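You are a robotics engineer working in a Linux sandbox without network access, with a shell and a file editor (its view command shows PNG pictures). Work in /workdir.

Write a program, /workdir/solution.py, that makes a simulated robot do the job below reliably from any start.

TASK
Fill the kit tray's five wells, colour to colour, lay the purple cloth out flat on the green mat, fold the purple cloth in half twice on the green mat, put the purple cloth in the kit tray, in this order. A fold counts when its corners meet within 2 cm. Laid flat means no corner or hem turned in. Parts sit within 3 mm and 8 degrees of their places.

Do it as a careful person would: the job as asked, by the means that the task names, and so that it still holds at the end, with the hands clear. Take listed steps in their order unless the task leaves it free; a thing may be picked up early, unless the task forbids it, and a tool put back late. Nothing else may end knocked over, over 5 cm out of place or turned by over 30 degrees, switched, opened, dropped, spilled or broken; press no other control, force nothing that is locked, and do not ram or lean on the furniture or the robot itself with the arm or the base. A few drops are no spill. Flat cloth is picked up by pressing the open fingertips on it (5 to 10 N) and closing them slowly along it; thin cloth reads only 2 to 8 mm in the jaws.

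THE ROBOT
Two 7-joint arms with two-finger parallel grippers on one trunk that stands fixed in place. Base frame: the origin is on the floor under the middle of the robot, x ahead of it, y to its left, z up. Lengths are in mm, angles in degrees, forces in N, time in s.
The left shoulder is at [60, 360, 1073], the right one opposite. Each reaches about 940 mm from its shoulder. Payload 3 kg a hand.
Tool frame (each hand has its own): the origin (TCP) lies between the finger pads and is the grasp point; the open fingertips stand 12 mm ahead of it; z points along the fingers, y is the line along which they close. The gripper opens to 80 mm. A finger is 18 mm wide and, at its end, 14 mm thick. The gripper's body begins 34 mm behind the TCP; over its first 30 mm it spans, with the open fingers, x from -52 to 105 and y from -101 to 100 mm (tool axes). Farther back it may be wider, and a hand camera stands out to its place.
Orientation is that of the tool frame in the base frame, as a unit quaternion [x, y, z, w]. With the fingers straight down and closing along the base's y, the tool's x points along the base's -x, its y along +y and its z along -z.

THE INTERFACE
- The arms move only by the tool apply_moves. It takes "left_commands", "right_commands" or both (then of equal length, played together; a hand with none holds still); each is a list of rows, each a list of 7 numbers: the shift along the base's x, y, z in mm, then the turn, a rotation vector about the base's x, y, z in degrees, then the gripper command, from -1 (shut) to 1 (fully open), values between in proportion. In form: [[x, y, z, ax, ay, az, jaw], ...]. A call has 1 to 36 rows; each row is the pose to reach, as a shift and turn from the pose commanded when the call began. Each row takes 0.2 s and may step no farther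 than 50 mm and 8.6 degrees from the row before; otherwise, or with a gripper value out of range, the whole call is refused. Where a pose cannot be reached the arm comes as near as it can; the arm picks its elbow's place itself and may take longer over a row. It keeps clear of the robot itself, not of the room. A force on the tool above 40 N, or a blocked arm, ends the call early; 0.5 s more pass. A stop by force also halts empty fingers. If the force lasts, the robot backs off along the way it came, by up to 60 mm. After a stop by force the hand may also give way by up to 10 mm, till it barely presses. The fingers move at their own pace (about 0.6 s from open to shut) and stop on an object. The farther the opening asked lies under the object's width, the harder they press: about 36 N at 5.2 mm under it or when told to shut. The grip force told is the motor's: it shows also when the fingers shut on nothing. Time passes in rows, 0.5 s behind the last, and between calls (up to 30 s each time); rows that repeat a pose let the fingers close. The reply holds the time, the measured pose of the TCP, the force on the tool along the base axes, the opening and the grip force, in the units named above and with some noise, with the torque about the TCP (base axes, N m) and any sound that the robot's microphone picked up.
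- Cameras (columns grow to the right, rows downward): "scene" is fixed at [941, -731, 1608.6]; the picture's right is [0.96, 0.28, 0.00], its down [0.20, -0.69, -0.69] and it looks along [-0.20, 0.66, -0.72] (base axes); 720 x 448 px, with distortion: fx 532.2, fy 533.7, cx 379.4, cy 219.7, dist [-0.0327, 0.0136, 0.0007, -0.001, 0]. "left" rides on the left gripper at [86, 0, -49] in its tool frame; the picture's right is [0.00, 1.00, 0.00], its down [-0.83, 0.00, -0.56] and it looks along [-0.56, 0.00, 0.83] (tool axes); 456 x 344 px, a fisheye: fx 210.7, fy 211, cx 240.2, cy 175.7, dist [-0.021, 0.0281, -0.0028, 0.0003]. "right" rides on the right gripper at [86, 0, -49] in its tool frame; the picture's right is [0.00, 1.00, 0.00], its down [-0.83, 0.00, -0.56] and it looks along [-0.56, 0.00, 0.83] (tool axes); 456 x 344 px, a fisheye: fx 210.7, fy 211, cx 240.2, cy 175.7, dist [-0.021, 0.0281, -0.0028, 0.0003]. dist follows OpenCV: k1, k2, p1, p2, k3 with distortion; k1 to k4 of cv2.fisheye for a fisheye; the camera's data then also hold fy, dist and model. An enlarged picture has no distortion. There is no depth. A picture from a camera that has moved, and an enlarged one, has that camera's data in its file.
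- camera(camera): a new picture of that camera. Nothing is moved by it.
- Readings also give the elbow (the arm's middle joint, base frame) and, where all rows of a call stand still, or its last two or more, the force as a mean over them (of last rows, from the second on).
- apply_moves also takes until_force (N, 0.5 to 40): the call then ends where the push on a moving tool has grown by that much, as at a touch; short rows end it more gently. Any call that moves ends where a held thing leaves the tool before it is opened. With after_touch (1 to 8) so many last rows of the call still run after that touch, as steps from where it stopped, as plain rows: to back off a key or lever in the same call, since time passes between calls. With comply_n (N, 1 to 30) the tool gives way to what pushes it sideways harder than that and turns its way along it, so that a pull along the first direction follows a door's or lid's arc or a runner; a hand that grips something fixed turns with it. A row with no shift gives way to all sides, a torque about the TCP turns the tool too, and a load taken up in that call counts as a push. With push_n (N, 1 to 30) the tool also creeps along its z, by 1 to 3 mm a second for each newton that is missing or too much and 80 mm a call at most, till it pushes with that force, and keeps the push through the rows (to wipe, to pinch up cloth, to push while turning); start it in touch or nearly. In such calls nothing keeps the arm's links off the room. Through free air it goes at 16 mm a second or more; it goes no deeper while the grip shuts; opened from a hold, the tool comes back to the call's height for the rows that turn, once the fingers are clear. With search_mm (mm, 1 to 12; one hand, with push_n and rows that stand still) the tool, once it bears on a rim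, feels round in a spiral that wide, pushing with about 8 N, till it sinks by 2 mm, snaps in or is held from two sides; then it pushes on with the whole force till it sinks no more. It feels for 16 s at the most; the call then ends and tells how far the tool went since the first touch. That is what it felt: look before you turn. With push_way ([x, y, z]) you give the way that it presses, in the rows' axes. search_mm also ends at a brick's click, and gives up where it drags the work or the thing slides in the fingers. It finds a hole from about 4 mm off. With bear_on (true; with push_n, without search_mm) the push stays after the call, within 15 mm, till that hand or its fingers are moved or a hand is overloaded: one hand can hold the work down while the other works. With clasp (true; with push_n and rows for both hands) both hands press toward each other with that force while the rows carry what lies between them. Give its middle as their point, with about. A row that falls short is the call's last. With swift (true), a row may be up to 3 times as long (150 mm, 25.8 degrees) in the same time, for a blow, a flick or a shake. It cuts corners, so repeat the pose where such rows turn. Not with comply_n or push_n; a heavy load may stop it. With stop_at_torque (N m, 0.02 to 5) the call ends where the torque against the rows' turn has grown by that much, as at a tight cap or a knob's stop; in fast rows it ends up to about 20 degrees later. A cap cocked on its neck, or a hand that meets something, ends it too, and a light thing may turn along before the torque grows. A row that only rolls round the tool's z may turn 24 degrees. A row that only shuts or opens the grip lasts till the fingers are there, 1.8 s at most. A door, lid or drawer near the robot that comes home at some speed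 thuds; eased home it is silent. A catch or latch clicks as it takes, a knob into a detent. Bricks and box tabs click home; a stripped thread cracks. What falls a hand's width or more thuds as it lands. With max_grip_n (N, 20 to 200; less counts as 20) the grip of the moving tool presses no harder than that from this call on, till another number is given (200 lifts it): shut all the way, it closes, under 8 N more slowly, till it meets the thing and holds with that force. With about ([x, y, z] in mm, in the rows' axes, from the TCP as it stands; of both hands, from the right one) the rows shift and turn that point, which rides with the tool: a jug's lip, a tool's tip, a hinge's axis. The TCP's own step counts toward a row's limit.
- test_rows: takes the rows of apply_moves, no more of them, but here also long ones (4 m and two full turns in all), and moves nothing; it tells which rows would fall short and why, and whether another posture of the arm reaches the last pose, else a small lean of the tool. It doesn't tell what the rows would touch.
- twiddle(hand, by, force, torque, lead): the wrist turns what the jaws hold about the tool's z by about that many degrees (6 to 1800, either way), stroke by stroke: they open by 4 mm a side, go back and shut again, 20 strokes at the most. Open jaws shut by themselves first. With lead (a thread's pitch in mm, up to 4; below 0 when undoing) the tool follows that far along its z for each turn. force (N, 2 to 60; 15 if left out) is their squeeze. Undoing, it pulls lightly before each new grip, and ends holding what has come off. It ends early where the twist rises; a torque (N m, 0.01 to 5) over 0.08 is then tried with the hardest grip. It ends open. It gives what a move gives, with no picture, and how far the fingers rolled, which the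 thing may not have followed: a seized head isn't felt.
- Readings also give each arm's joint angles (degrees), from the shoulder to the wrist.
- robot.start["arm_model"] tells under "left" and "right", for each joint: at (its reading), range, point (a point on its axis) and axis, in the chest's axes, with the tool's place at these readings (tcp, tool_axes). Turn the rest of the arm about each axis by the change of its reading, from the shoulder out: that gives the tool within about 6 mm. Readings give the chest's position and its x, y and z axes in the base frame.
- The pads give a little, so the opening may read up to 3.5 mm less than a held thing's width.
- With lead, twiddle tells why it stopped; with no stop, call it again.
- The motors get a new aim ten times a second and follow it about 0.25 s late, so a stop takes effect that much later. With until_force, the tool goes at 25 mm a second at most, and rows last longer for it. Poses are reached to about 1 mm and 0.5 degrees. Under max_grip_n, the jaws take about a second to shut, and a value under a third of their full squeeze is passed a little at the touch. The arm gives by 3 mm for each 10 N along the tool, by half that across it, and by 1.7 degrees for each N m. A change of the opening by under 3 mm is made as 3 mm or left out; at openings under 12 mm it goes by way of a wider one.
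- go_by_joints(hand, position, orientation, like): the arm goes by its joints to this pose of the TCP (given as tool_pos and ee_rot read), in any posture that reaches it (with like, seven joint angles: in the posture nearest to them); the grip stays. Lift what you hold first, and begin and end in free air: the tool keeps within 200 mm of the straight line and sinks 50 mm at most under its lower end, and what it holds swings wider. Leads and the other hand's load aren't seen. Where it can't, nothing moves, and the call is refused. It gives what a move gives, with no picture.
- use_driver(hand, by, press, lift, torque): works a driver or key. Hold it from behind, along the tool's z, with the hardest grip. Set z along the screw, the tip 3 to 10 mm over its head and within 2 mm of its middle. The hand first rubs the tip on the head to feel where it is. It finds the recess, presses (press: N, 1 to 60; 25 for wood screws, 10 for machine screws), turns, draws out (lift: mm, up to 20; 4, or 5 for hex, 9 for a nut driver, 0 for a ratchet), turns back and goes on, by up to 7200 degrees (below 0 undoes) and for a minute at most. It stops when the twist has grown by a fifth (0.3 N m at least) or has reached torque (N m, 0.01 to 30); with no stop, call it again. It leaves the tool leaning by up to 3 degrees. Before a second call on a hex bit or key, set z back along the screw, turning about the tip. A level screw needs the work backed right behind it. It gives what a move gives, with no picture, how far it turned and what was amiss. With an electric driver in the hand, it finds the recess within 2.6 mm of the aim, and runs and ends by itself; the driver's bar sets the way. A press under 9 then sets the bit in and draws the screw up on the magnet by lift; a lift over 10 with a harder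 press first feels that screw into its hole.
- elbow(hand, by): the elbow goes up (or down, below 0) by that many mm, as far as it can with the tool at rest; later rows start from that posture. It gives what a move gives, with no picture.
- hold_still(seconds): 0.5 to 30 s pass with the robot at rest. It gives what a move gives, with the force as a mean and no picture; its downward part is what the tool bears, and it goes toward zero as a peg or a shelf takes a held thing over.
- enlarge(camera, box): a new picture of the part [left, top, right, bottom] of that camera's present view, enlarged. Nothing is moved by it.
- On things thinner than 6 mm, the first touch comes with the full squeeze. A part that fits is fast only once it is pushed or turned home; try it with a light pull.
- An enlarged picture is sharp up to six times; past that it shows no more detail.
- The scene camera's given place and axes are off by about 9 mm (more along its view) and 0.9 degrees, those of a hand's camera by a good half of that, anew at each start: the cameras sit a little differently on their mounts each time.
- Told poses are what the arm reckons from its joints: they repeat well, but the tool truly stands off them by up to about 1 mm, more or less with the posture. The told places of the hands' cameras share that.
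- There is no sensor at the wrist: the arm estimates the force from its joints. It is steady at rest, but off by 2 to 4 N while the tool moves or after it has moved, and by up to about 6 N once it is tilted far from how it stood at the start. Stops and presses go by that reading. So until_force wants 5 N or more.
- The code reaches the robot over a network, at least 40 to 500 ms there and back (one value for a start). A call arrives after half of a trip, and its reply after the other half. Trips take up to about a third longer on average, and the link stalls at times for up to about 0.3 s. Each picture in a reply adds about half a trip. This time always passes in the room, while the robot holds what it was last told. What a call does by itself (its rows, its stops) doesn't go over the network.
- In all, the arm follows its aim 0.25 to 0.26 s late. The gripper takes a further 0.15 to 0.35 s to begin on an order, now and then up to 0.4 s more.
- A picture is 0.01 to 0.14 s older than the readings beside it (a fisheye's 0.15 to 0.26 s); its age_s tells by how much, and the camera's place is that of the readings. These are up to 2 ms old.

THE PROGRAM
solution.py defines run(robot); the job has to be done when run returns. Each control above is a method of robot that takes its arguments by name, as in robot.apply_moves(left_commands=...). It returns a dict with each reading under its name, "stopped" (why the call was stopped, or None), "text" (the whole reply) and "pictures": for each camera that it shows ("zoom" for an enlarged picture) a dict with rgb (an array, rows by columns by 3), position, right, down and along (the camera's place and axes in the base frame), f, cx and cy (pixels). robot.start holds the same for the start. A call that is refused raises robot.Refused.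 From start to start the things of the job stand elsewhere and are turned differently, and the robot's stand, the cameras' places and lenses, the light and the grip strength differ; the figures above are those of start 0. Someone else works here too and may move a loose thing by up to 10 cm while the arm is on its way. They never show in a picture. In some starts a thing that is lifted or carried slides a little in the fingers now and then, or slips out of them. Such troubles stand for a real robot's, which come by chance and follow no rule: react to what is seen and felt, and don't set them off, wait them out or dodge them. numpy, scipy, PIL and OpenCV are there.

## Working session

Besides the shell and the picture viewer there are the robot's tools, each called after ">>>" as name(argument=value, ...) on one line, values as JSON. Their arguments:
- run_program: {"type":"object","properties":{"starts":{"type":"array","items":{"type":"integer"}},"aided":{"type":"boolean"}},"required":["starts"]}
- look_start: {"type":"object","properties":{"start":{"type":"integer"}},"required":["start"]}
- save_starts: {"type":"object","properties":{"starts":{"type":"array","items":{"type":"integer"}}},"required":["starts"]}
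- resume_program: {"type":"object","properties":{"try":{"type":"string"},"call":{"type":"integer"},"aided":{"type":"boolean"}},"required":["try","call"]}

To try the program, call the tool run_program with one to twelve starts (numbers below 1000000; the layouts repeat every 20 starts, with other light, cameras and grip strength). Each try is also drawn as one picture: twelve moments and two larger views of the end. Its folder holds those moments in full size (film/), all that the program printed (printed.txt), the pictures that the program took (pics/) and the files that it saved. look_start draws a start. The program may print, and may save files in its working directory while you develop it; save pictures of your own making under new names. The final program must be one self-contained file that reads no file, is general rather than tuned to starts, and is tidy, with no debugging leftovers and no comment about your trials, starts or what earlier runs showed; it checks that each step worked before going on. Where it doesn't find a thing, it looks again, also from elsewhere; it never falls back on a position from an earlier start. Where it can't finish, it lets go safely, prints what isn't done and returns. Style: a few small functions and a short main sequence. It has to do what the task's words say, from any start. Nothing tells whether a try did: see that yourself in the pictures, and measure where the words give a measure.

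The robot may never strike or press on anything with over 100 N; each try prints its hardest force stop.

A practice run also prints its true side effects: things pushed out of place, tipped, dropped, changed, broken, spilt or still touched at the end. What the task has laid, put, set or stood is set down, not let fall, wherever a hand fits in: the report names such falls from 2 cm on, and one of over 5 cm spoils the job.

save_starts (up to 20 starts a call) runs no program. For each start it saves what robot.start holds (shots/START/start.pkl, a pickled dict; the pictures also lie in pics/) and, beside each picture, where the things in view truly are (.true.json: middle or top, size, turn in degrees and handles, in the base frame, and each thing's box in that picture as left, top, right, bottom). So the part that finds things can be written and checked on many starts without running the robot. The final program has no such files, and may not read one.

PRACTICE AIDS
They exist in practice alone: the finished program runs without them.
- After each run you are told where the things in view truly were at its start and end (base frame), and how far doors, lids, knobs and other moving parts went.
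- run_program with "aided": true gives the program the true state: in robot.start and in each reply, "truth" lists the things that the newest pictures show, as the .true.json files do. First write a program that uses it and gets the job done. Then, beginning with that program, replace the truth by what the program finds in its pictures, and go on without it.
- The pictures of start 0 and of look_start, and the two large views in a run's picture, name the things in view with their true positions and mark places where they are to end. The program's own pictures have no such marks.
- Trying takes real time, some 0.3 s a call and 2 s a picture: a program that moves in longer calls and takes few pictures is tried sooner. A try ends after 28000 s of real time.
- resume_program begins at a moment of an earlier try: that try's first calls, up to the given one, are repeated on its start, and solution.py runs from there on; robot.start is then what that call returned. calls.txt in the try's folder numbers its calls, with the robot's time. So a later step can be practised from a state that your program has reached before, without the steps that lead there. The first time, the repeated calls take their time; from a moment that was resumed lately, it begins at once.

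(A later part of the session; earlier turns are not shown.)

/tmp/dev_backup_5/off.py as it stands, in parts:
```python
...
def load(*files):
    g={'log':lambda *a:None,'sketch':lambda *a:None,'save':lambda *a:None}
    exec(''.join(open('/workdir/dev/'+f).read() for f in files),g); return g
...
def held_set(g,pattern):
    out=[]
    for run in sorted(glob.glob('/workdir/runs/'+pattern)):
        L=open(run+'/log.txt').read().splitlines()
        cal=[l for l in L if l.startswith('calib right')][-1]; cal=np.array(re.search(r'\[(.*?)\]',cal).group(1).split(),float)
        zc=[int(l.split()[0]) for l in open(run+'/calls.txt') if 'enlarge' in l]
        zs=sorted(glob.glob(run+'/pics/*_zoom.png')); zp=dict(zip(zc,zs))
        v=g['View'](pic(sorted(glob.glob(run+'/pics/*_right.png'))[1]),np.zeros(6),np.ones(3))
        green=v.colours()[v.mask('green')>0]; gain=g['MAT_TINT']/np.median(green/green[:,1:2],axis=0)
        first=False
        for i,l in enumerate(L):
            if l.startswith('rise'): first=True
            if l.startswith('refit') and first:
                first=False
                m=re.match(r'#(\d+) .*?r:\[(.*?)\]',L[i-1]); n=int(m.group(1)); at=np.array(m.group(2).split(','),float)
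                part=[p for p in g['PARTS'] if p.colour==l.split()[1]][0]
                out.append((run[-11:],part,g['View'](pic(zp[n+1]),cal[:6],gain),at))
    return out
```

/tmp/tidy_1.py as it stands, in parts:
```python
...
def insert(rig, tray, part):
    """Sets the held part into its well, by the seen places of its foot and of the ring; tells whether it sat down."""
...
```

>>> run_program(starts=[312,313,314,315,316,317,318,319,320,321,322,323])

```text
start 312: the program ran to its end; ended at 874 s after 344 calls; force stops 0; side effects: none; picture: runs/065_start312/film.png
truly, at the start (base frame, mm): air bulb middle [624.0, -265.0, 784.0], turned -101.0 degrees; pocket spray middle [608.0, -85.0, 790.0], turned -88.0 degrees; gel pot middle [601.0, -29.0, 763.0], turned -99.0 degrees; key brush middle [567.0, -188.0, 781.0], turned -79.0 degrees; lens pen middle [613.0, -148.0, 773.0], turned -97.0 degrees; purple cloth middle [796.0, -354.0, 760.0], its own corners [[742.0, -428.0, 742.0], [810.0, -381.0, 741.0], [921.0, -359.0, 741.0], [690.0, -273.0, 741.0]], 31% lying open; green mat top [885.0, 360.0, 740.0], turned -90.0 degrees; kit tray top [745.0, -110.0, 744.0], turned -90.0 degrees; portable drive middle [660.0, -510.0, 748.0], turned -86.0 degrees; flat mailing box left front ear middle [643.0, -601.0, 741.0], turned to -0.0 degrees (shut 90.0, open 0.0); usb hub middle [800.0, -510.0, 749.0], turned -95.0 degrees; flat mailing box left side middle [740.0, -601.0, 741.0], turned to 0.0 degrees (shut 90.0, open 0.0); kit tray middle [776.0, -110.0, 753.0], turned -90.0 degrees
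truly, at the end (base frame, mm): air bulb middle [871.0, -35.0, 788.0], turned -138.0 degrees; pocket spray middle [872.0, -81.0, 794.0], turned -20.0 degrees; gel pot middle [871.0, -124.0, 767.0], turned -25.0 degrees; key brush middle [872.0, -163.0, 785.0], turned -44.0 degrees; lens pen middle [871.0, -195.0, 777.0], turned -7.0 degrees; purple cloth middle [742.0, -113.0, 748.0], its own corners [[669.0, -182.0, 747.0], [669.0, -178.0, 748.0], [675.0, -183.0, 753.0], [669.0, -183.0, 745.0]], 27% lying open; green mat top [885.0, 360.0, 740.0], turned -90.0 degrees; kit tray top [745.0, -110.0, 744.0], turned -90.0 degrees; portable drive middle [660.0, -510.0, 748.0], turned -86.0 degrees; blue t-shirt middle [804.0, 554.0, 786.0], its own corners (two of the hem, then the upper outer ends) [[902.0, 510.0, 742.0], [870.0, 529.0, 741.0], [901.0, 593.0, 770.0], [900.0, 579.0, 744.0]], the middle of its top edge [745.0, 575.0, 819.0], 12% lying open; flat mailing box left front ear middle [643.0, -601.0, 741.0], turned to -0.0 degrees (shut 90.0, open 0.0); usb hub middle [800.0, -510.0, 749.0], turned -95.0 degrees; flat mailing box left side middle [740.0, -601.0, 741.0], turned to 0.0 degrees (shut 90.0, open 0.0)
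truly, parts that move: flat mailing box left front ear turns from 90 (shut) to 0 (open) degrees: -0 at the start, -0 to -0 on the way, -0 at the end; flat mailing box left side turns from 90 (shut) to 0 (open) degrees: 0 at the start, 0 to 0 on the way, 0 at the end; flat mailing box left back ear turns from 90 (shut) to 0 (open) degrees: 0 at the start, 0 to 0 on the way, 0 at the end; flat mailing box left lid wing turns from 90 (shut) to 0 (open) degrees: 0 at the start, 0 to 0 on the way, 0 at the end
Done: the five wells are filled and the cloth lies folded in the tray.

start 313: the program ran to its end; ended at 627 s after 284 calls; force stops 0; side effects: none; picture: runs/065_start313/film.png
truly, at the start (base frame, mm): air bulb middle [583.0, -305.0, 784.0], turned -77.0 degrees; pocket spray middle [588.0, -94.0, 790.0], turned -74.0 degrees; gel pot middle [602.0, -28.0, 763.0], turned -67.0 degrees; key brush middle [654.0, -276.0, 781.0], turned -64.0 degrees; lens pen middle [580.0, -195.0, 773.0], turned -111.0 degrees; purple cloth middle [796.0, -354.0, 760.0], its own corners [[742.0, -428.0, 742.0], [810.0, -380.0, 741.0], [921.0, -359.0, 741.0], [690.0, -272.0, 741.0]], 31% lying open; green mat top [885.0, 360.0, 740.0], turned -90.0 degrees; kit tray top [745.0, -110.0, 744.0], turned -90.0 degrees; portable drive middle [660.0, -510.0, 748.0], turned -86.0 degrees; flat mailing box left front ear middle [644.0, -601.0, 741.0], turned to -0.0 degrees (shut 90.0, open 0.0); kit tray middle [776.0, -110.0, 753.0], turned -90.0 degrees; usb hub middle [800.0, -510.0, 749.0], turned -95.0 degrees
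truly, at the end (base frame, mm): air bulb middle [872.0, -36.0, 788.0], turned -71.0 degrees; pocket spray middle [871.0, -81.0, 794.0], turned -37.0 degrees; gel pot middle [871.0, -124.0, 767.0], turned -8.0 degrees; key brush middle [871.0, -164.0, 785.0], turned -19.0 degrees; lens pen middle [872.0, -196.0, 777.0], turned -113.0 degrees; purple cloth middle [745.0, -111.0, 748.0], its own corners [[669.0, -180.0, 747.0], [672.0, -174.0, 748.0], [675.0, -177.0, 751.0], [670.0, -181.0, 745.0]], 27% lying open; green mat top [885.0, 360.0, 740.0], turned -90.0 degrees; kit tray top [745.0, -110.0, 744.0], turned -90.0 degrees; portable drive middle [660.0, -510.0, 748.0], turned -86.0 degrees; blue t-shirt middle [804.0, 554.0, 786.0], its own corners (two of the hem, then the upper outer ends) [[902.0, 511.0, 742.0], [870.0, 530.0, 741.0], [900.0, 594.0, 770.0], [900.0, 579.0, 744.0]], the middle of its top edge [745.0, 576.0, 819.0], 12% lying open; flat mailing box left front ear middle [644.0, -601.0, 741.0], turned to -0.0 degrees (shut 90.0, open 0.0); usb hub middle [800.0, -510.0, 749.0], turned -95.0 degrees; flat mailing box left side middle [740.0, -601.0, 741.0], turned to 0.0 degrees (shut 90.0, open 0.0)
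truly, parts that move: flat mailing box left front ear turns from 90 (shut) to 0 (open) degrees: -0 at the start, -0 to -0 on the way, -0 at the end; flat mailing box left side turns from 90 (shut) to 0 (open) degrees: 0 at the start, 0 to 0 on the way, 0 at the end; flat mailing box left back ear turns from 90 (shut) to 0 (open) degrees: 0 at the start, 0 to 0 on the way, 0 at the end; flat mailing box left lid wing turns from 90 (shut) to 0 (open) degrees: 0 at the start, 0 to 0 on the way, 0 at the end; flat mailing box inner wall turns from 90 (shut) to 0 (open) degrees: 0 at the start, 0 to 0 on the way, 0 at the end
Done: the five wells are filled and the cloth lies folded in the tray.

start 314: the program ran to its end; ended at 672 s after 300 calls; force stops 0; side effects: none; picture: runs/065_start314/film.png
truly, at the start (base frame, mm): air bulb middle [655.0, -328.0, 784.0], turned -53.0 degrees; pocket spray middle [586.0, -89.0, 790.0], turned -89.0 degrees; gel pot middle [603.0, -22.0, 763.0], turned -92.0 degrees; key brush middle [614.0, -244.0, 781.0], turned -118.0 degrees; lens pen middle [581.0, -175.0, 773.0], turned -84.0 degrees; purple cloth middle [796.0, -354.0, 760.0], its own corners [[742.0, -428.0, 742.0], [810.0, -380.0, 741.0], [921.0, -359.0, 741.0], [690.0, -272.0, 741.0]], 31% lying open; green mat top [885.0, 360.0, 740.0], turned -90.0 degrees; kit tray top [745.0, -110.0, 744.0], turned -90.0 degrees; portable drive middle [660.0, -510.0, 748.0], turned -86.0 degrees; flat mailing box left front ear middle [644.0, -601.0, 741.0], turned to -0.0 degrees (shut 90.0, open 0.0); kit tray middle [776.0, -110.0, 753.0], turned -90.0 degrees; usb hub middle [800.0, -510.0, 749.0], turned -95.0 degrees; flat mailing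 box left side middle [740.0, -601.0, 741.0], turned to 0.0 degrees (shut 90.0, open 0.0)
truly, at the end (base frame, mm): air bulb middle [871.0, -34.0, 788.0], turned -84.0 degrees; pocket spray middle [872.0, -81.0, 794.0], turned -51.0 degrees; gel pot middle [871.0, -123.0, 767.0], turned -32.0 degrees; key brush middle [871.0, -162.0, 785.0], turned -77.0 degrees; lens pen middle [872.0, -195.0, 777.0], turned -72.0 degrees; purple cloth middle [745.0, -111.0, 748.0], its own corners [[671.0, -178.0, 747.0], [672.0, -177.0, 748.0], [678.0, -180.0, 751.0], [669.0, -179.0, 745.0]], 27% lying open; green mat top [885.0, 360.0, 740.0], turned -90.0 degrees; kit tray top [745.0, -110.0, 744.0], turned -90.0 degrees; portable drive middle [660.0, -510.0, 748.0], turned -86.0 degrees; blue t-shirt middle [804.0, 554.0, 786.0], its own corners (two of the hem, then the upper outer ends) [[902.0, 511.0, 742.0], [870.0, 530.0, 741.0], [900.0, 594.0, 770.0], [900.0, 579.0, 744.0]], the middle of its top edge [745.0, 576.0, 819.0], 12% lying open; flat mailing box left front ear middle [644.0, -601.0, 741.0], turned to -0.0 degrees (shut 90.0, open 0.0); usb hub middle [800.0, -510.0, 749.0], turned -95.0 degrees; flat mailing box left side middle [740.0, -601.0, 741.0], turned to 0.0 degrees (shut 90.0, open 0.0)
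truly, parts that move: flat mailing box left front ear turns from 90 (shut) to 0 (open) degrees: -0 at the start, -0 to -0 on the way, -0 at the end; flat mailing box left side turns from 90 (shut) to 0 (open) degrees: 0 at the start, 0 to 0 on the way, 0 at the end; flat mailing box left back ear turns from 90 (shut) to 0 (open) degrees: 0 at the start, 0 to 0 on the way, 0 at the end; flat mailing box left lid wing turns from 90 (shut) to 0 (open) degrees: 0 at the start, 0 to 0 on the way, 0 at the end
Done: the five wells are filled and the cloth lies folded in the tray.

start 315: the program ran to its end; ended at 692 s after 290 calls; force stops 0; side effects: none; picture: runs/065_start315/film.png
truly, at the start (base frame, mm): air bulb middle [613.0, -313.0, 784.0], turned -124.0 degrees; pocket spray middle [578.0, -88.0, 790.0], turned -73.0 degrees; gel pot middle [597.0, -16.0, 763.0], turned -96.0 degrees; key brush middle [614.0, -216.0, 781.0], turned -77.0 degrees; lens pen middle [589.0, -159.0, 773.0], turned -70.0 degrees; purple cloth middle [796.0, -354.0, 760.0], its own corners [[742.0, -428.0, 742.0], [810.0, -381.0, 741.0], [921.0, -359.0, 741.0], [690.0, -273.0, 741.0]], 31% lying open; green mat top [885.0, 360.0, 740.0], turned -90.0 degrees; kit tray top [745.0, -110.0, 744.0], turned -90.0 degrees; portable drive middle [660.0, -510.0, 748.0], turned -86.0 degrees; flat mailing box left front ear middle [643.0, -601.0, 741.0], turned to -0.0 degrees (shut 90.0, open 0.0); usb hub middle [800.0, -510.0, 749.0], turned -95.0 degrees; flat mailing box left side middle [740.0, -601.0, 741.0], turned to 0.0 degrees (shut 90.0, open 0.0); flat mailing box left back ear middle [834.0, -601.0, 741.0], turned to 0.0 degrees (shut 90.0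, open 0.0); kit tray middle [776.0, -110.0, 753.0], turned -90.0 degrees; flat mailing box inner wall middle [594.0, -725.0, 741.0], turned to 0.0 degrees (shut 90.0, open 0.0); flat mailing box wall top middle [620.0, -725.0, 741.0], turned to -0.0 degrees (shut 90.0, open 0.0)
truly, at the end (base frame, mm): air bulb middle [871.0, -35.0, 788.0], turned -127.0 degrees; pocket spray middle [871.0, -81.0, 794.0], turned -57.0 degrees; gel pot middle [872.0, -125.0, 767.0], turned -38.0 degrees; key brush middle [871.0, -163.0, 785.0], turned -38.0 degrees; lens pen middle [872.0, -196.0, 777.0], turned -49.0 degrees; purple cloth middle [742.0, -111.0, 748.0], its own corners [[668.0, -180.0, 747.0], [672.0, -179.0, 748.0], [677.0, -182.0, 753.0], [668.0, -182.0, 745.0]], 27% lying open; green mat top [885.0, 360.0, 740.0], turned -90.0 degrees; kit tray top [745.0, -110.0, 744.0], turned -90.0 degrees; portable drive middle [660.0, -510.0, 748.0], turned -86.0 degrees; blue t-shirt middle [804.0, 554.0, 786.0], its own corners (two of the hem, then the upper outer ends) [[902.0, 510.0, 742.0], [870.0, 529.0, 741.0], [901.0, 593.0, 770.0], [900.0, 579.0, 744.0]], the middle of its top edge [745.0, 575.0, 819.0], 12% lying open; flat mailing box left front ear middle [643.0, -601.0, 741.0], turned to -0.0 degrees (shut 90.0, open 0.0); usb hub middle [800.0, -510.0, 749.0], turned -95.0 degrees; flat mailing box left side middle [740.0, -601.0, 741.0], turned to 0.0 degrees (shut 90.0, open 0.0)
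truly, parts that move: flat mailing box left front ear turns from 90 (shut) to 0 (open) degrees: -0 at the start, -0 to -0 on the way, -0 at the end; flat mailing box left side turns from 90 (shut) to 0 (open) degrees: 0 at the start, 0 to 0 on the way, 0 at the end; flat mailing box left back ear turns from 90 (shut) to 0 (open) degrees: 0 at the start, 0 to 0 on the way, 0 at the end; flat mailing box inner wall turns from 90 (shut) to 0 (open) degrees: 0 at the start, 0 to 0 on the way, 0 at the end; flat mailing box wall top turns from 90 (shut) to 0 (open) degrees: -0 at the start, -0 to -0 on the way, -0 at the end; flat mailing box left lid wing turns from 90 (shut) to 0 (open) degrees: 0 at the start, 0 to 0 on the way, 0 at the end
Done: the five wells are filled and the cloth lies folded in the tray.

start 316: the program ran to its end; ended at 635 s after 284 calls; force stops 0; side effects: none; picture: runs/065_start316/film.png
truly, at the start (base frame, mm): air bulb middle [671.0, -316.0, 784.0], turned -86.0 degrees; pocket spray middle [566.0, -100.0, 790.0], turned -84.0 degrees; gel pot middle [599.0, 0.0, 763.0], turned -67.0 degrees; key brush middle [586.0, -217.0, 781.0], turned -84.0 degrees; lens pen middle [613.0, -56.0, 773.0], turned -98.0 degrees; purple cloth middle [796.0, -354.0, 760.0], its own corners [[742.0, -428.0, 742.0], [810.0, -381.0, 741.0], [921.0, -359.0, 741.0], [690.0, -273.0, 741.0]], 31% lying open; green mat top [885.0, 360.0, 740.0], turned -90.0 degrees; kit tray top [745.0, -110.0, 744.0], turned -90.0 degrees; portable drive middle [660.0, -510.0, 748.0], turned -86.0 degrees; flat mailing box left front ear middle [643.0, -601.0, 741.0], turned to -0.0 degrees (shut 90.0, open 0.0); kit tray middle [776.0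, -110.0, 753.0], turned -90.0 degrees
truly, at the end (base frame, mm): air bulb middle [872.0, -35.0, 788.0], turned -98.0 degrees; pocket spray middle [871.0, -82.0, 794.0], turned -48.0 degrees; gel pot middle [872.0, -124.0, 767.0], turned -9.0 degrees; key brush middle [871.0, -164.0, 785.0], turned -46.0 degrees; lens pen middle [872.0, -196.0, 777.0], turned -110.0 degrees; purple cloth middle [746.0, -112.0, 748.0], its own corners [[672.0, -180.0, 747.0], [672.0, -179.0, 748.0], [677.0, -182.0, 749.0], [672.0, -182.0, 745.0]], 26% lying open; green mat top [885.0, 360.0, 740.0], turned -90.0 degrees; kit tray top [745.0, -110.0, 744.0], turned -90.0 degrees; portable drive middle [660.0, -510.0, 748.0], turned -86.0 degrees; blue t-shirt middle [804.0, 554.0, 786.0], its own corners (two of the hem, then the upper outer ends) [[902.0, 510.0, 742.0], [870.0, 529.0, 741.0], [901.0, 593.0, 770.0], [900.0, 579.0, 744.0]], the middle of its top edge [745.0, 575.0, 819.0], 12% lying open; flat mailing box left front ear middle [643.0, -601.0, 741.0], turned to -0.0 degrees (shut 90.0, open 0.0); usb hub middle [800.0, -510.0, 749.0], turned -95.0 degrees; flat mailing box left side middle [740.0, -601.0, 741.0], turned to 0.0 degrees (shut 90.0, open 0.0)
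truly, parts that move: flat mailing box left front ear turns from 90 (shut) to 0 (open) degrees: -0 at the start, -0 to -0 on the way, -0 at the end; flat mailing box left side turns from 90 (shut) to 0 (open) degrees: 0 at the start, 0 to 0 on the way, 0 at the end; flat mailing box left back ear turns from 90 (shut) to 0 (open) degrees: 0 at the start, 0 to 0 on the way, 0 at the end; flat mailing box left lid wing turns from 90 (shut) to 0 (open) degrees: 0 at the start, 0 to 0 on the way, 0 at the end
Done: the five wells are filled and the cloth lies folded in the tray.

start 317: the program ran to its end; ended at 744 s after 333 calls; force stops 0; side effects: none; picture: runs/065_start317/film.png
truly, at the start (base frame, mm): air bulb middle [652.0, -265.0, 784.0], turned -72.0 degrees; pocket spray middle [598.0, -90.0, 790.0], turned -69.0 degrees; gel pot middle [579.0, -15.0, 763.0], turned -92.0 degrees; key brush middle [589.0, -228.0, 781.0], turned -127.0 degrees; lens pen middle [622.0, -146.0, 773.0], turned -94.0 degrees; purple cloth middle [796.0, -354.0, 760.0], its own corners [[742.0, -428.0, 742.0], [810.0, -380.0, 741.0], [921.0, -359.0, 741.0], [690.0, -272.0, 741.0]], 31% lying open; green mat top [885.0, 360.0, 740.0], turned -90.0 degrees; kit tray top [745.0, -110.0, 744.0], turned -90.0 degrees; portable drive middle [660.0, -510.0, 748.0], turned -86.0 degrees; flat mailing box left front ear middle [644.0, -601.0, 741.0], turned to -0.0 degrees (shut 90.0, open 0.0); usb hub middle [800.0, -510.0, 749.0], turned -95.0 degrees; flat mailing box left side middle [740.0, -601.0, 741.0], turned to 0.0 degrees (shut 90.0, open 0.0)
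truly, at the end (base frame, mm): air bulb middle [871.0, -36.0, 788.0], turned -74.0 degrees; pocket spray middle [872.0, -82.0, 794.0], turned -37.0 degrees; gel pot middle [871.0, -124.0, 767.0], turned -64.0 degrees; key brush middle [871.0, -163.0, 785.0], turned -88.0 degrees; lens pen middle [872.0, -195.0, 777.0], turned -99.0 degrees; purple cloth middle [744.0, -112.0, 748.0], its own corners [[669.0, -179.0, 747.0], [672.0, -180.0, 748.0], [676.0, -183.0, 752.0], [669.0, -181.0, 745.0]], 27% lying open; green mat top [885.0, 360.0, 740.0], turned -90.0 degrees; kit tray top [745.0, -110.0, 744.0], turned -90.0 degrees; portable drive middle [660.0, -510.0, 748.0], turned -86.0 degrees; blue t-shirt middle [804.0, 554.0, 786.0], its own corners (two of the hem, then the upper outer ends) [[902.0, 511.0, 742.0], [870.0, 530.0, 741.0], [900.0, 594.0, 770.0], [900.0, 579.0, 744.0]], the middle of its top edge [745.0, 576.0, 819.0], 12% lying open; flat mailing box left front ear middle [644.0, -601.0, 741.0], turned to -0.0 degrees (shut 90.0, open 0.0); usb hub middle [800.0, -510.0, 749.0], turned -95.0 degrees; flat mailing box left side middle [740.0, -601.0, 741.0], turned to 0.0 degrees (shut 90.0, open 0.0)
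truly, parts that move: flat mailing box left front ear turns from 90 (shut) to 0 (open) degrees: -0 at the start, -0 to -0 on the way, -0 at the end; flat mailing box left side turns from 90 (shut) to 0 (open) degrees: 0 at the start, 0 to 0 on the way, 0 at the end; flat mailing box left back ear turns from 90 (shut) to 0 (open) degrees: 0 at the start, 0 to 0 on the way, 0 at the end; flat mailing box left lid wing turns from 90 (shut) to 0 (open) degrees: 0 at the start, 0 to 0 on the way, 0 at the end
Done: the five wells are filled and the cloth lies folded in the tray.

start 318: the program ran to its end; ended at 685 s after 312 calls; force stops 0; side effects: none; picture: runs/065_start318/film.png
truly, at the start (base frame, mm): air bulb middle [630.0, -333.0, 784.0], turned -60.0 degrees; pocket spray middle [602.0, -93.0, 790.0], turned -92.0 degrees; gel pot middle [586.0, -1.0, 763.0], turned -92.0 degrees; key brush middle [602.0, -198.0, 781.0], turned -60.0 degrees; lens pen middle [561.0, -94.0, 773.0], turned -77.0 degrees; purple cloth middle [796.0, -354.0, 760.0], its own corners [[742.0, -428.0, 742.0], [810.0, -380.0, 741.0], [921.0, -359.0, 741.0], [690.0, -272.0, 741.0]], 31% lying open; green mat top [885.0, 360.0, 740.0], turned -90.0 degrees; kit tray top [745.0, -110.0, 744.0], turned -90.0 degrees; portable drive middle [660.0, -510.0, 748.0], turned -86.0 degrees; flat mailing box left front ear middle [644.0, -601.0, 741.0], turned to -0.0 degrees (shut 90.0, open 0.0); kit tray middle [776.0, -110.0, 753.0], turned -90.0 degrees; usb hub middle [800.0, -510.0, 749.0], turned -95.0 degrees; flat mailing box left side middle [740.0, -601.0, 741.0], turned to 0.0 degrees (shut 90.0, open 0.0); flat mailing box inner wall middle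 [595.0, -725.0, 741.0], turned to 0.0 degrees (shut 90.0, open 0.0); flat mailing box wall top middle [620.0, -725.0, 741.0], turned to -0.0 degrees (shut 90.0, open 0.0); flat mailing box front wall middle [646.0, -725.0, 741.0], turned to -0.0 degrees (shut 90.0, open 0.0)
truly, at the end (base frame, mm): air bulb middle [871.0, -36.0, 788.0], turned -51.0 degrees; pocket spray middle [872.0, -81.0, 794.0], turned -9.0 degrees; gel pot middle [872.0, -124.0, 767.0], turned -123.0 degrees; key brush middle [872.0, -164.0, 785.0], turned -23.0 degrees; lens pen middle [872.0, -195.0, 777.0], turned -69.0 degrees; purple cloth middle [744.0, -111.0, 748.0], its own corners [[669.0, -178.0, 747.0], [670.0, -177.0, 748.0], [675.0, -180.0, 752.0], [669.0, -181.0, 745.0]], 27% lying open; green mat top [885.0, 360.0, 740.0], turned -90.0 degrees; kit tray top [745.0, -110.0, 744.0], turned -90.0 degrees; portable drive middle [660.0, -510.0, 748.0], turned -86.0 degrees; blue t-shirt middle [804.0, 554.0, 786.0], its own corners (two of the hem, then the upper outer ends) [[902.0, 511.0, 742.0], [870.0, 530.0, 741.0], [900.0, 594.0, 770.0], [900.0, 579.0, 744.0]], the middle of its top edge [745.0, 576.0, 819.0], 12% lying open; flat mailing box left front ear middle [644.0, -601.0, 741.0], turned to -0.0 degrees (shut 90.0, open 0.0); usb hub middle [800.0, -510.0, 749.0], turned -95.0 degrees; flat mailing box left side middle [740.0, -601.0, 741.0], turned to 0.0 degrees (shut 90.0, open 0.0)
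truly, parts that move: flat mailing box left front ear turns from 90 (shut) to 0 (open) degrees: -0 at the start, -0 to -0 on the way, -0 at the end; flat mailing box left side turns from 90 (shut) to 0 (open) degrees: 0 at the start, 0 to 0 on the way, 0 at the end; flat mailing box inner wall turns from 90 (shut) to 0 (open) degrees: 0 at the start, 0 to 0 on the way, 0 at the end; flat mailing box wall top turns from 90 (shut) to 0 (open) degrees: -0 at the start, -0 to -0 on the way, -0 at the end; flat mailing box front wall turns from 90 (shut) to 0 (open) degrees: -0 at the start, -0 to -0 on the way, -0 at the end; flat mailing box left back ear turns from 90 (shut) to 0 (open) degrees: 0 at the start, 0 to 0 on the way, 0 at the end; flat mailing box left lid wing turns from 90 (shut) to 0 (open) degrees: 0 at the start, 0 to 0 on the way, 0 at the end
Done: the five wells are filled and the cloth lies folded in the tray.

start 319: the program ran to its end; ended at 635 s after 288 calls; force stops 0; side effects: none; picture: runs/065_start319/film.png
truly, at the start (base frame, mm): air bulb middle [591.0, -311.0, 784.0], turned -89.0 degrees; pocket spray middle [568.0, -89.0, 790.0], turned -96.0 degrees; gel pot middle [580.0, -29.0, 763.0], turned -102.0 degrees; key brush middle [664.0, -248.0, 781.0], turned -66.0 degrees; lens pen middle [574.0, -150.0, 773.0], turned -55.0 degrees; purple cloth middle [796.0, -354.0, 760.0], its own corners [[742.0, -428.0, 742.0], [810.0, -380.0, 741.0], [921.0, -359.0, 741.0], [690.0, -272.0, 741.0]], 31% lying open; green mat top [885.0, 360.0, 740.0], turned -90.0 degrees; kit tray top [745.0, -110.0, 744.0], turned -90.0 degrees; portable drive middle [660.0, -510.0, 748.0], turned -86.0 degrees; flat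 mailing box left front ear middle [644.0, -601.0, 741.0], turned to -0.0 degrees (shut 90.0, open 0.0)
truly, at the end (base frame, mm): air bulb middle [871.0, -35.0, 788.0], turned -82.0 degrees; pocket spray middle [872.0, -82.0, 794.0], turned -36.0 degrees; gel pot middle [872.0, -125.0, 767.0], turned -10.0 degrees; key brush middle [872.0, -163.0, 785.0], turned -23.0 degrees; lens pen middle [872.0, -195.0, 777.0], turned -61.0 degrees; purple cloth middle [746.0, -111.0, 748.0], its own corners [[668.0, -178.0, 747.0], [675.0, -177.0, 748.0], [680.0, -179.0, 754.0], [667.0, -179.0, 745.0]], 27% lying open; green mat top [885.0, 360.0, 740.0], turned -90.0 degrees; kit tray top [745.0, -110.0, 744.0], turned -90.0 degrees; portable drive middle [660.0, -510.0, 748.0], turned -86.0 degrees; blue t-shirt middle [804.0, 554.0, 786.0], its own corners (two of the hem, then the upper outer ends) [[902.0, 511.0, 742.0], [870.0, 530.0, 741.0], [900.0, 594.0, 770.0], [900.0, 579.0, 744.0]], the middle of its top edge [745.0, 576.0, 819.0], 12% lying open; flat mailing box left front ear middle [644.0, -601.0, 741.0], turned to -0.0 degrees (shut 90.0, open 0.0); usb hub middle [800.0, -510.0, 749.0], turned -95.0 degrees; flat mailing box left side middle [740.0, -601.0, 741.0], turned to 0.0 degrees (shut 90.0, open 0.0)
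truly, parts that move: flat mailing box left front ear turns from 90 (shut) to 0 (open) degrees: -0 at the start, -0 to -0 on the way, -0 at the end; flat mailing box left side turns from 90 (shut) to 0 (open) degrees: 0 at the start, 0 to 0 on the way, 0 at the end; flat mailing box left back ear turns from 90 (shut) to 0 (open) degrees: 0 at the start, 0 to 0 on the way, 0 at the end; flat mailing box left lid wing turns from 90 (shut) to 0 (open) degrees: 0 at the start, 0 to 0 on the way, 0 at the end; flat mailing box wall top turns from 90 (shut) to 0 (open) degrees: -0 at the start, -0 to -0 on the way, -0 at the end; flat mailing box inner wall turns from 90 (shut) to 0 (open) degrees: 0 at the start, 0 to 0 on the way, 0 at the end
Done: the five wells are filled and the cloth lies folded in the tray.

start 320: the program ran to its end; ended at 767 s after 284 calls; force stops 0; side effects: none; picture: runs/065_start320/film.png
truly, at the start (base frame, mm): air bulb middle [661.0, -312.0, 784.0], turned -93.0 degrees; pocket spray middle [574.0, -82.0, 790.0], turned -85.0 degrees; gel pot middle [602.0, -9.0, 763.0], turned -107.0 degrees; key brush middle [567.0, -243.0, 781.0], turned -90.0 degrees; lens pen middle [606.0, -135.0, 773.0], turned -105.0 degrees; purple cloth middle [796.0, -354.0, 760.0], its own corners [[742.0, -428.0, 742.0], [810.0, -381.0, 741.0], [921.0, -359.0, 741.0], [690.0, -273.0, 741.0]], 31% lying open; green mat top [885.0, 360.0, 740.0], turned -90.0 degrees; kit tray top [745.0, -110.0, 744.0], turned -90.0 degrees; portable drive middle [660.0, -510.0, 748.0], turned -86.0 degrees
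truly, at the end (base frame, mm): air bulb middle [871.0, -35.0, 788.0], turned -135.0 degrees; pocket spray middle [871.0, -81.0, 794.0], turned -59.0 degrees; gel pot middle [872.0, -124.0, 767.0], turned -44.0 degrees; key brush middle [871.0, -164.0, 785.0], turned -49.0 degrees; lens pen middle [872.0, -195.0, 777.0], turned -136.0 degrees; purple cloth middle [746.0, -113.0, 748.0], its own corners [[670.0, -180.0, 747.0], [673.0, -178.0, 748.0], [679.0, -181.0, 752.0], [668.0, -182.0, 745.0]], 26% lying open; green mat top [885.0, 360.0, 740.0], turned -90.0 degrees; kit tray top [745.0, -110.0, 744.0], turned -90.0 degrees; portable drive middle [660.0, -510.0, 748.0], turned -86.0 degrees; blue t-shirt middle [804.0, 554.0, 786.0], its own corners (two of the hem, then the upper outer ends) [[902.0, 510.0, 742.0], [870.0, 529.0, 741.0], [901.0, 593.0, 770.0], [900.0, 579.0, 744.0]], the middle of its top edge [745.0, 575.0, 819.0], 12% lying open; flat mailing box left front ear middle [643.0, -601.0, 741.0], turned to -0.0 degrees (shut 90.0, open 0.0); usb hub middle [800.0, -510.0, 749.0], turned -95.0 degrees; flat mailing box left side middle [740.0, -601.0, 741.0], turned to 0.0 degrees (shut 90.0, open 0.0)
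truly, parts that move: flat mailing box left front ear turns from 90 (shut) to 0 (open) degrees: -0 at the start, -0 to -0 on the way, -0 at the end; flat mailing box left side turns from 90 (shut) to 0 (open) degrees: 0 at the start, 0 to 0 on the way, 0 at the end; flat mailing box left back ear turns from 90 (shut) to 0 (open) degrees: 0 at the start, 0 to 0 on the way, 0 at the end; flat mailing box left lid wing turns from 90 (shut) to 0 (open) degrees: 0 at the start, 0 to 0 on the way, 0 at the end
Done: the five wells are filled and the cloth lies folded in the tray.

start 321: the program ran to its end; ended at 630 s after 286 calls; force stops 0; side effects: none; picture: runs/065_start321/film.png
truly, at the start (base frame, mm): air bulb middle [611.0, -280.0, 784.0], turned -108.0 degrees; pocket spray middle [612.0, -80.0, 790.0], turned -107.0 degrees; gel pot middle [584.0, -11.0, 763.0], turned -77.0 degrees; key brush middle [604.0, -225.0, 781.0], turned -92.0 degrees; lens pen middle [571.0, -161.0, 773.0], turned -89.0 degrees; purple cloth middle [796.0, -354.0, 760.0], its own corners [[742.0, -428.0, 742.0], [810.0, -380.0, 741.0], [921.0, -359.0, 741.0], [690.0, -272.0, 741.0]], 31% lying open; green mat top [885.0, 360.0, 740.0], turned -90.0 degrees; kit tray top [745.0, -110.0, 744.0], turned -90.0 degrees; portable drive middle [660.0, -510.0, 748.0], turned -86.0 degrees
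truly, at the end (base frame, mm): air bulb middle [871.0, -36.0, 788.0], turned -150.0 degrees; pocket spray middle [871.0, -81.0, 794.0], turned -100.0 degrees; gel pot middle [872.0, -124.0, 767.0], turned -55.0 degrees; key brush middle [872.0, -163.0, 785.0], turned -53.0 degrees; lens pen middle [873.0, -194.0, 777.0], turned -74.0 degrees; purple cloth middle [744.0, -113.0, 748.0], its own corners [[668.0, -180.0, 747.0], [672.0, -179.0, 748.0], [676.0, -181.0, 754.0], [668.0, -180.0, 745.0]], 27% lying open; green mat top [885.0, 360.0, 740.0], turned -90.0 degrees; kit tray top [745.0, -110.0, 744.0], turned -90.0 degrees; portable drive middle [660.0, -510.0, 748.0], turned -86.0 degrees; blue t-shirt middle [804.0, 554.0, 786.0], its own corners (two of the hem, then the upper outer ends) [[902.0, 511.0, 742.0], [870.0, 530.0, 741.0], [900.0, 594.0, 770.0], [900.0, 579.0, 744.0]], the middle of its top edge [745.0, 576.0, 819.0], 12% lying open; flat mailing box left front ear middle [644.0, -601.0, 741.0], turned to -0.0 degrees (shut 90.0, open 0.0); usb hub middle [800.0, -510.0, 749.0], turned -95.0 degrees; flat mailing box left side middle [740.0, -601.0, 741.0], turned to 0.0 degrees (shut 90.0, open 0.0)
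truly, parts that move: flat mailing box left front ear turns from 90 (shut) to 0 (open) degrees: -0 at the start, -0 to -0 on the way, -0 at the end; flat mailing box left side turns from 90 (shut) to 0 (open) degrees: 0 at the start, 0 to 0 on the way, 0 at the end; flat mailing box left back ear turns from 90 (shut) to 0 (open) degrees: 0 at the start, 0 to 0 on the way, 0 at the end; flat mailing box left lid wing turns from 90 (shut) to 0 (open) degrees: 0 at the start, 0 to 0 on the way, 0 at the end; flat mailing box wall top turns from 90 (shut) to 0 (open) degrees: -0 at the start, -0 to -0 on the way, -0 at the end
Done: the five wells are filled and the cloth lies folded in the tray.

start 322: the program ran to its end; ended at 720 s after 338 calls; force stops 0; side effects: none; picture: runs/065_start322/film.png
truly, at the start (base frame, mm): air bulb middle [630.0, -276.0, 784.0], turned -98.0 degrees; pocket spray middle [615.0, -91.0, 790.0], turned -91.0 degrees; gel pot middle [592.0, -15.0, 763.0], turned -98.0 degrees; key brush middle [597.0, -188.0, 781.0], turned -81.0 degrees; lens pen middle [597.0, -139.0, 773.0], turned -86.0 degrees; purple cloth middle [796.0, -354.0, 760.0], its own corners [[742.0, -428.0, 742.0], [810.0, -381.0, 741.0], [921.0, -359.0, 741.0], [690.0, -273.0, 741.0]], 31% lying open; green mat top [885.0, 360.0, 740.0], turned -90.0 degrees; kit tray top [745.0, -110.0, 744.0], turned -90.0 degrees; portable drive middle [660.0, -510.0, 748.0], turned -86.0 degrees; flat mailing box left front ear middle [643.0, -601.0, 741.0], turned to -0.0 degrees (shut 90.0, open 0.0); usb hub middle [800.0, -510.0, 749.0], turned -95.0 degrees; flat mailing box left side middle [740.0, -601.0, 741.0], turned to 0.0 degrees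 (shut 90.0, open 0.0); kit tray middle [776.0, -110.0, 753.0], turned -90.0 degrees
truly, at the end (base frame, mm): air bulb middle [871.0, -35.0, 788.0], turned 25.0 degrees; pocket spray middle [872.0, -81.0, 794.0], turned 22.0 degrees; gel pot middle [871.0, -125.0, 767.0], turned -76.0 degrees; key brush middle [871.0, -164.0, 785.0], turned -45.0 degrees; lens pen middle [871.0, -196.0, 777.0], turned -22.0 degrees; purple cloth middle [742.0, -111.0, 748.0], its own corners [[670.0, -186.0, 745.0], [672.0, -183.0, 749.0], [671.0, -178.0, 750.0], [679.0, -181.0, 752.0]], 27% lying open; green mat top [885.0, 360.0, 740.0], turned -90.0 degrees; kit tray top [745.0, -110.0, 744.0], turned -90.0 degrees; portable drive middle [660.0, -510.0, 748.0], turned -86.0 degrees; blue t-shirt middle [804.0, 554.0, 786.0], its own corners (two of the hem, then the upper outer ends) [[902.0, 510.0, 742.0], [870.0, 529.0, 741.0], [901.0, 593.0, 770.0], [900.0, 579.0, 744.0]], the middle of its top edge [745.0, 575.0, 819.0], 12% lying open; flat mailing box left front ear middle [643.0, -601.0, 741.0], turned to -0.0 degrees (shut 90.0, open 0.0); usb hub middle [800.0, -510.0, 749.0], turned -95.0 degrees; flat mailing box left side middle [740.0, -601.0, 741.0], turned to 0.0 degrees (shut 90.0, open 0.0)
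truly, parts that move: flat mailing box left front ear turns from 90 (shut) to 0 (open) degrees: -0 at the start, -0 to -0 on the way, -0 at the end; flat mailing box left side turns from 90 (shut) to 0 (open) degrees: 0 at the start, 0 to 0 on the way, 0 at the end; flat mailing box left back ear turns from 90 (shut) to 0 (open) degrees: 0 at the start, 0 to 0 on the way, 0 at the end; flat mailing box left lid wing turns from 90 (shut) to 0 (open) degrees: 0 at the start, 0 to 0 on the way, 0 at the end
Done: the five wells are filled and the cloth lies folded in the tray.

start 323: the program ran to its end; ended at 773 s after 299 calls; force stops 0; side effects: none; picture: runs/065_start323/film.png
truly, at the start (base frame, mm): air bulb middle [648.0, -292.0, 784.0], turned -116.0 degrees; pocket spray middle [602.0, -92.0, 790.0], turned -114.0 degrees; gel pot middle [577.0, -22.0, 763.0], turned -103.0 degrees; key brush middle [597.0, -219.0, 781.0], turned -74.0 degrees; lens pen middle [599.0, -146.0, 773.0], turned -68.0 degrees; purple cloth middle [796.0, -354.0, 760.0], its own corners [[742.0, -428.0, 742.0], [810.0, -380.0, 741.0], [921.0, -359.0, 741.0], [690.0, -272.0, 741.0]], 31% lying open; green mat top [885.0, 360.0, 740.0], turned -90.0 degrees; kit tray top [745.0, -110.0, 744.0], turned -90.0 degrees; portable drive middle [660.0, -510.0, 748.0], turned -86.0 degrees; flat mailing box left front ear middle [644.0, -601.0, 741.0], turned to -0.0 degrees (shut 90.0, open 0.0); kit tray middle [776.0, -110.0, 753.0], turned -90.0 degrees; usb hub middle [800.0, -510.0, 749.0], turned -95.0 degrees; flat mailing box left side middle [740.0, -601.0, 741.0], turned to 0.0 degrees (shut 90.0, open 0.0)
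truly, at the end (base frame, mm): air bulb middle [871.0, -34.0, 788.0], turned -151.0 degrees; pocket spray middle [871.0, -81.0, 794.0], turned -17.0 degrees; gel pot middle [871.0, -124.0, 767.0], turned -80.0 degrees; key brush middle [871.0, -163.0, 785.0], turned -35.0 degrees; lens pen middle [872.0, -195.0, 777.0], turned -23.0 degrees; purple cloth middle [746.0, -112.0, 748.0], its own corners [[672.0, -180.0, 747.0], [674.0, -179.0, 748.0], [678.0, -180.0, 754.0], [672.0, -182.0, 745.0]], 26% lying open; green mat top [885.0, 360.0, 740.0], turned -90.0 degrees; kit tray top [745.0, -110.0, 744.0], turned -90.0 degrees; portable drive middle [660.0, -510.0, 748.0], turned -86.0 degrees; blue t-shirt middle [804.0, 554.0, 786.0], its own corners (two of the hem, then the upper outer ends) [[902.0, 511.0, 742.0], [870.0, 530.0, 741.0], [900.0, 594.0, 770.0], [900.0, 579.0, 744.0]], the middle of its top edge [745.0, 576.0, 819.0], 12% lying open; flat mailing box left front ear middle [644.0, -601.0, 741.0], turned to -0.0 degrees (shut 90.0, open 0.0); usb hub middle [800.0, -510.0, 749.0], turned -95.0 degrees; flat mailing box left side middle [740.0, -601.0, 741.0], turned to 0.0 degrees (shut 90.0, open 0.0)
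truly, parts that move: flat mailing box left front ear turns from 90 (shut) to 0 (open) degrees: -0 at the start, -0 to -0 on the way, -0 at the end; flat mailing box left side turns from 90 (shut) to 0 (open) degrees: 0 at the start, 0 to 0 on the way, 0 at the end; flat mailing box left back ear turns from 90 (shut) to 0 (open) degrees: 0 at the start, 0 to 0 on the way, 0 at the end; flat mailing box left lid wing turns from 90 (shut) to 0 (open) degrees: 0 at the start, 0 to 0 on the way, 0 at the end
Done: the five wells are filled and the cloth lies folded in the tray.
```

```bash
cd /workdir && cmp solution.py /tmp/tidy_1.py && python3 dev/t5.py 065 | sed 's/ fill / /g; s/ xmin / x/g; s/ ymin / y/g'; cat > dev/t6.py <<'EOF'
"calls per round of the parts stage, and the number of calls of the cloth stage"
import glob,json,sys
for run in sorted(sum([glob.glob(f'/workdir/runs/{p}*') for p in sys.argv[1:]],[])):
    calls=[l.split() for l in open(run+'/calls.txt')]
    zc=[int(c[0]) for c in calls if c[3]=='enlarge']; zs=sorted(glob.glob(run+'/pics/*_zoom.json')); looks=[]; wells=[]
    for n,f in zip(zc,zs):
        d=json.load(open(f)); p=d['position']
        if abs(p[2]-1060)<20 and abs(p[0]-672)<20 and abs(p[1]+146)<12 and d['along'][0]>0.15: looks.append(n); wells.append(0)
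        elif looks and p[2]<990 and p[0]>760 and -260<p[1]<30: wells[-1]+=1
    print(run[-3:],looks[0],[f'{b-a}/{w}' for a,b,w in zip(looks,looks[1:],wells)])
EOF
python3 dev/t6.py 064 065 | tr -d "',"
```

```text
312 | 295x297 0.97 x573 y65 | 147x299 0.97 x587 y71 | 153x156 0.95 x601 y88 | 154x159 0.96 x671 y-186
313 | 300x303 0.98 x561 y63 | 151x307 0.98 x584 y59 | 157x158 0.96 x592 y91 | 154x158 0.97 x663 y-186
314 | 290x291 0.97 x567 y60 | 145x293 0.98 x585 y65 | 148x150 0.97 x590 y88 | 152x156 0.97 x668 y-188
315 | 292x294 0.97 x565 y66 | 145x294 0.98 x589 y74 | 149x150 0.97 x596 y90 | 153x156 0.97 x669 y-190
316 | 292x293 0.97 x562 y66 | 145x295 0.98 x588 y71 | 150x152 0.96 x590 y92 | 151x156 0.97 x670 y-189
317 | 291x294 0.97 x572 y71 | 145x294 0.98 x595 y74 | 149x151 0.97 x601 y95 | 156x162 0.96 x669 y-185
318 | 301x304 0.97 x567 y65 | 152x309 0.97 x584 y65 | 157x158 0.97 x595 y90 | 155x158 0.97 x668 y-188
319 | 304x309 0.97 x572 y69 | 154x312 0.97 x592 y66 | 156x160 0.97 x599 y94 | 152x152 0.96 x659 y-187
320 | 287x291 0.97 x568 y66 | 143x290 0.97 x587 y75 | 147x148 0.97 x595 y92 | 152x154 0.97 x667 y-191
321 | 297x299 0.97 x561 y66 | 148x301 0.97 x584 y71 | 154x156 0.96 x591 y92 | 157x161 0.97 x667 y-187
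322 | 302x302 0.98 x561 y58 | 154x318 0.95 x591 y48 | 159x161 0.97 x587 y91 | 150x156 0.97 x667 y-180
323 | 303x307 0.97 x556 y61 | 153x310 0.98 x580 y68 | 158x160 0.96 x588 y88 | 157x161 0.96 x668 y-187
300 26 [21/3 21/3 21/3 21/3 22/3 125/0 32/0]
301 26 [23/3 21/3 21/3 21/3 22/3 125/0 26/0]
302 26 [23/3 21/3 21/3 21/3 22/3 125/0 26/0]
303 26 [23/3 21/3 21/3 21/3 22/3 125/0 32/0]
304 26 [23/3 25/3 21/3 25/3 22/3 125/0 32/0]
305 26 [21/3 21/3 21/3 21/3 22/3 125/0 26/0]
306 26 [23/3 23/3 23/3 23/3 22/3 125/0 32/0]
307 26 [21/3 21/3 21/3 21/3 29/6 125/0 32/0]
308 26 [21/3 21/3 21/3 21/3 22/3 119/0 26/0]
309 26 [23/3 21/3 21/3 21/3 22/3 125/0 26/0]
310 26 [23/3 21/3 21/3 21/3 22/3 125/0 26/0]
311 26 [23/3 21/3 21/3 21/3 22/3 125/0 32/0]
312 26 [23/3 21/3 25/3 25/3 24/3 167/0 32/0]
313 26 [21/3 21/3 21/3 21/3 22/3 125/0 26/0]
314 26 [21/3 21/3 16/0 21/3 21/3 22/3 125/0 26/0]
315 26 [21/3 21/3 21/3 21/3 22/3 125/0 32/0]
316 26 [21/3 21/3 21/3 21/3 22/3 125/0 26/0]
317 26 [21/3 21/0 25/3 31/3 25/3 26/3 125/0 32/0]
318 26 [16/0 23/3 23/3 23/3 21/3 22/3 125/0 32/0]
319 26 [23/3 23/3 21/3 21/3 22/3 125/0 26/0]
320 26 [21/3 21/3 21/3 21/3 22/3 125/0 26/0]
321 26 [23/3 21/3 21/3 21/3 22/3 125/0 26/0]
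322 26 [23/3 16/0 36/0 21/3 21/3 21/3 22/3 125/0 26/0]
323 26 [23/3 28/6 21/3 21/3 22/3 125/0 32/0]
```

View /workdir/dev/s.png

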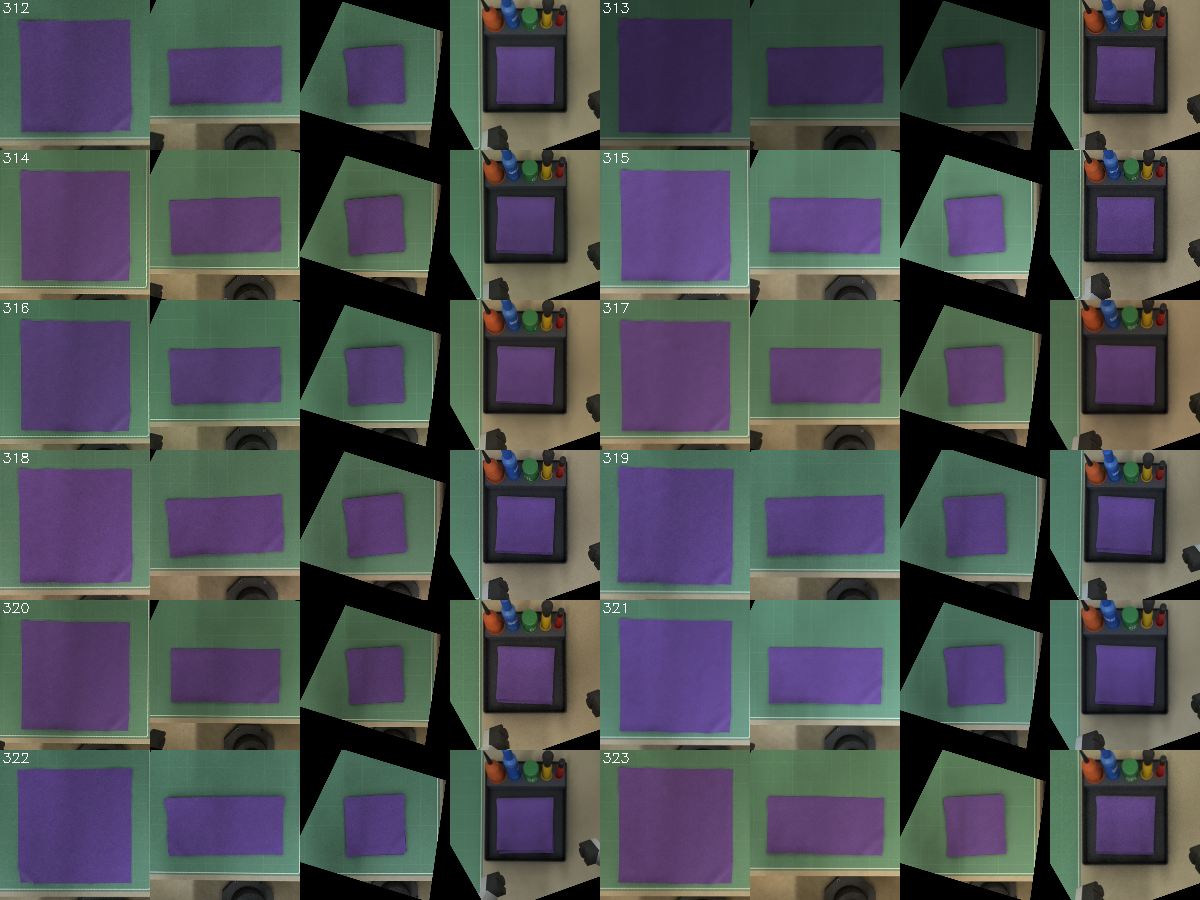

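```bash
cd /workdir && cat > dev/t7.py <<'EOF'
import sys; sys.path.insert(0,'/workdir/dev')
from off import *
g={}; exec(open('/tmp/tidy_1.py').read(),g); globals().update({k:v for k,v in g.items() if not k.startswith('__')})
def load_run(run):
    calls=[l.split() for l in open(run+'/calls.txt')]
    zc=[int(c[0]) for c in calls if c[3]=='enlarge']; zs=sorted(glob.glob(run+'/pics/*_zoom.png'))
    return calls,dict(zip(zc,zs))
def tile(f,label):
    im=cv2.imread(f); s=190/max(im.shape[:2]); im=cv2.resize(im,None,fx=s,fy=s,interpolation=cv2.INTER_AREA)
    t=np.zeros((190,190,3),np.uint8); t[:im.shape[0],:im.shape[1]]=im[:190,:190]; cv2.putText(t,label,(2,12),0,0.42,(255,255,255),1); return t
rows=[]
for s,a,b in ((314,68,84),(318,26,42),(322,49,65)):
    calls,z=load_run(f'/workdir/runs/065_start{s}')
    print(s,' '.join(f"{c[3][:2]}{float(c[1])-float(p[1]):.1f}" for p,c in zip(calls,calls[1:]) if a<int(c[0])<=b))
    ns=[n for n in z if a<=n<=b+6][:7]; rows.append([tile(z[n],f'{s} #{n}') for n in ns])
calls,z=load_run('/workdir/runs/065_start312')
ns=[n for n in z if n>150 and json.load(open(z[n][:-3]+'json'))['position'][2]>1000][:14]
rows+=[[tile(z[n],f'312 #{n}') for n in ns[k:k+7]] for k in (0,7)]
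cv2.imwrite('/workdir/dev/s.png',np.vstack([np.hstack(r+[r[0]*0]*(7-len(r))) for r in rows]))
for run,a,b in (('064_start307',120,139),('065_start323',59,77)):
    calls,z=load_run('/workdir/runs/'+run)
    print(run,' '.join(f"{c[3][:2]}{float(c[1])-float(p[1]):.1f}" for p,c in zip(calls,calls[1:]) if a<int(c[0])<=b))
EOF
python3 dev/t7.py
```

```text
314 ap2.7 en0.1 ap2.9 en0.1 te1.2 ap2.5 en0.1 ap2.0 ap2.0 ap2.0 ap2.4 ap1.1 ap1.4 ap1.7 ap2.0 en0.1
318 ap3.1 en0.1 ap3.0 en0.0 ap4.4 en0.2 te0.6 ap3.1 en0.2 ap2.0 ap1.9 ap2.0 ap1.5 ap2.0 ap2.8 en0.1
322 ap3.0 en0.1 ap2.9 en0.1 te1.3 ap2.8 en0.1 ap1.9 ap1.9 ap2.0 ap2.2 ap1.0 ap1.3 ap1.6 ap1.8 en0.1
064_start307 ap2.0 ap3.0 ap1.0 en0.1 en0.3 en0.2 ap1.9 ap2.0 ap1.1 ap1.3 en0.1 en0.2 en0.3 ap1.9 ap3.1 ap1.6 ap2.0 ap2.6 en0.1
065_start323 ap4.7 ap2.1 en0.4 en0.7 en0.8 ap2.4 ap2.4 ap1.3 ap1.6 en0.4 en0.8 en0.6 ap2.4 ap3.4 ap1.9 ap2.5 ap2.6 en0.5
```

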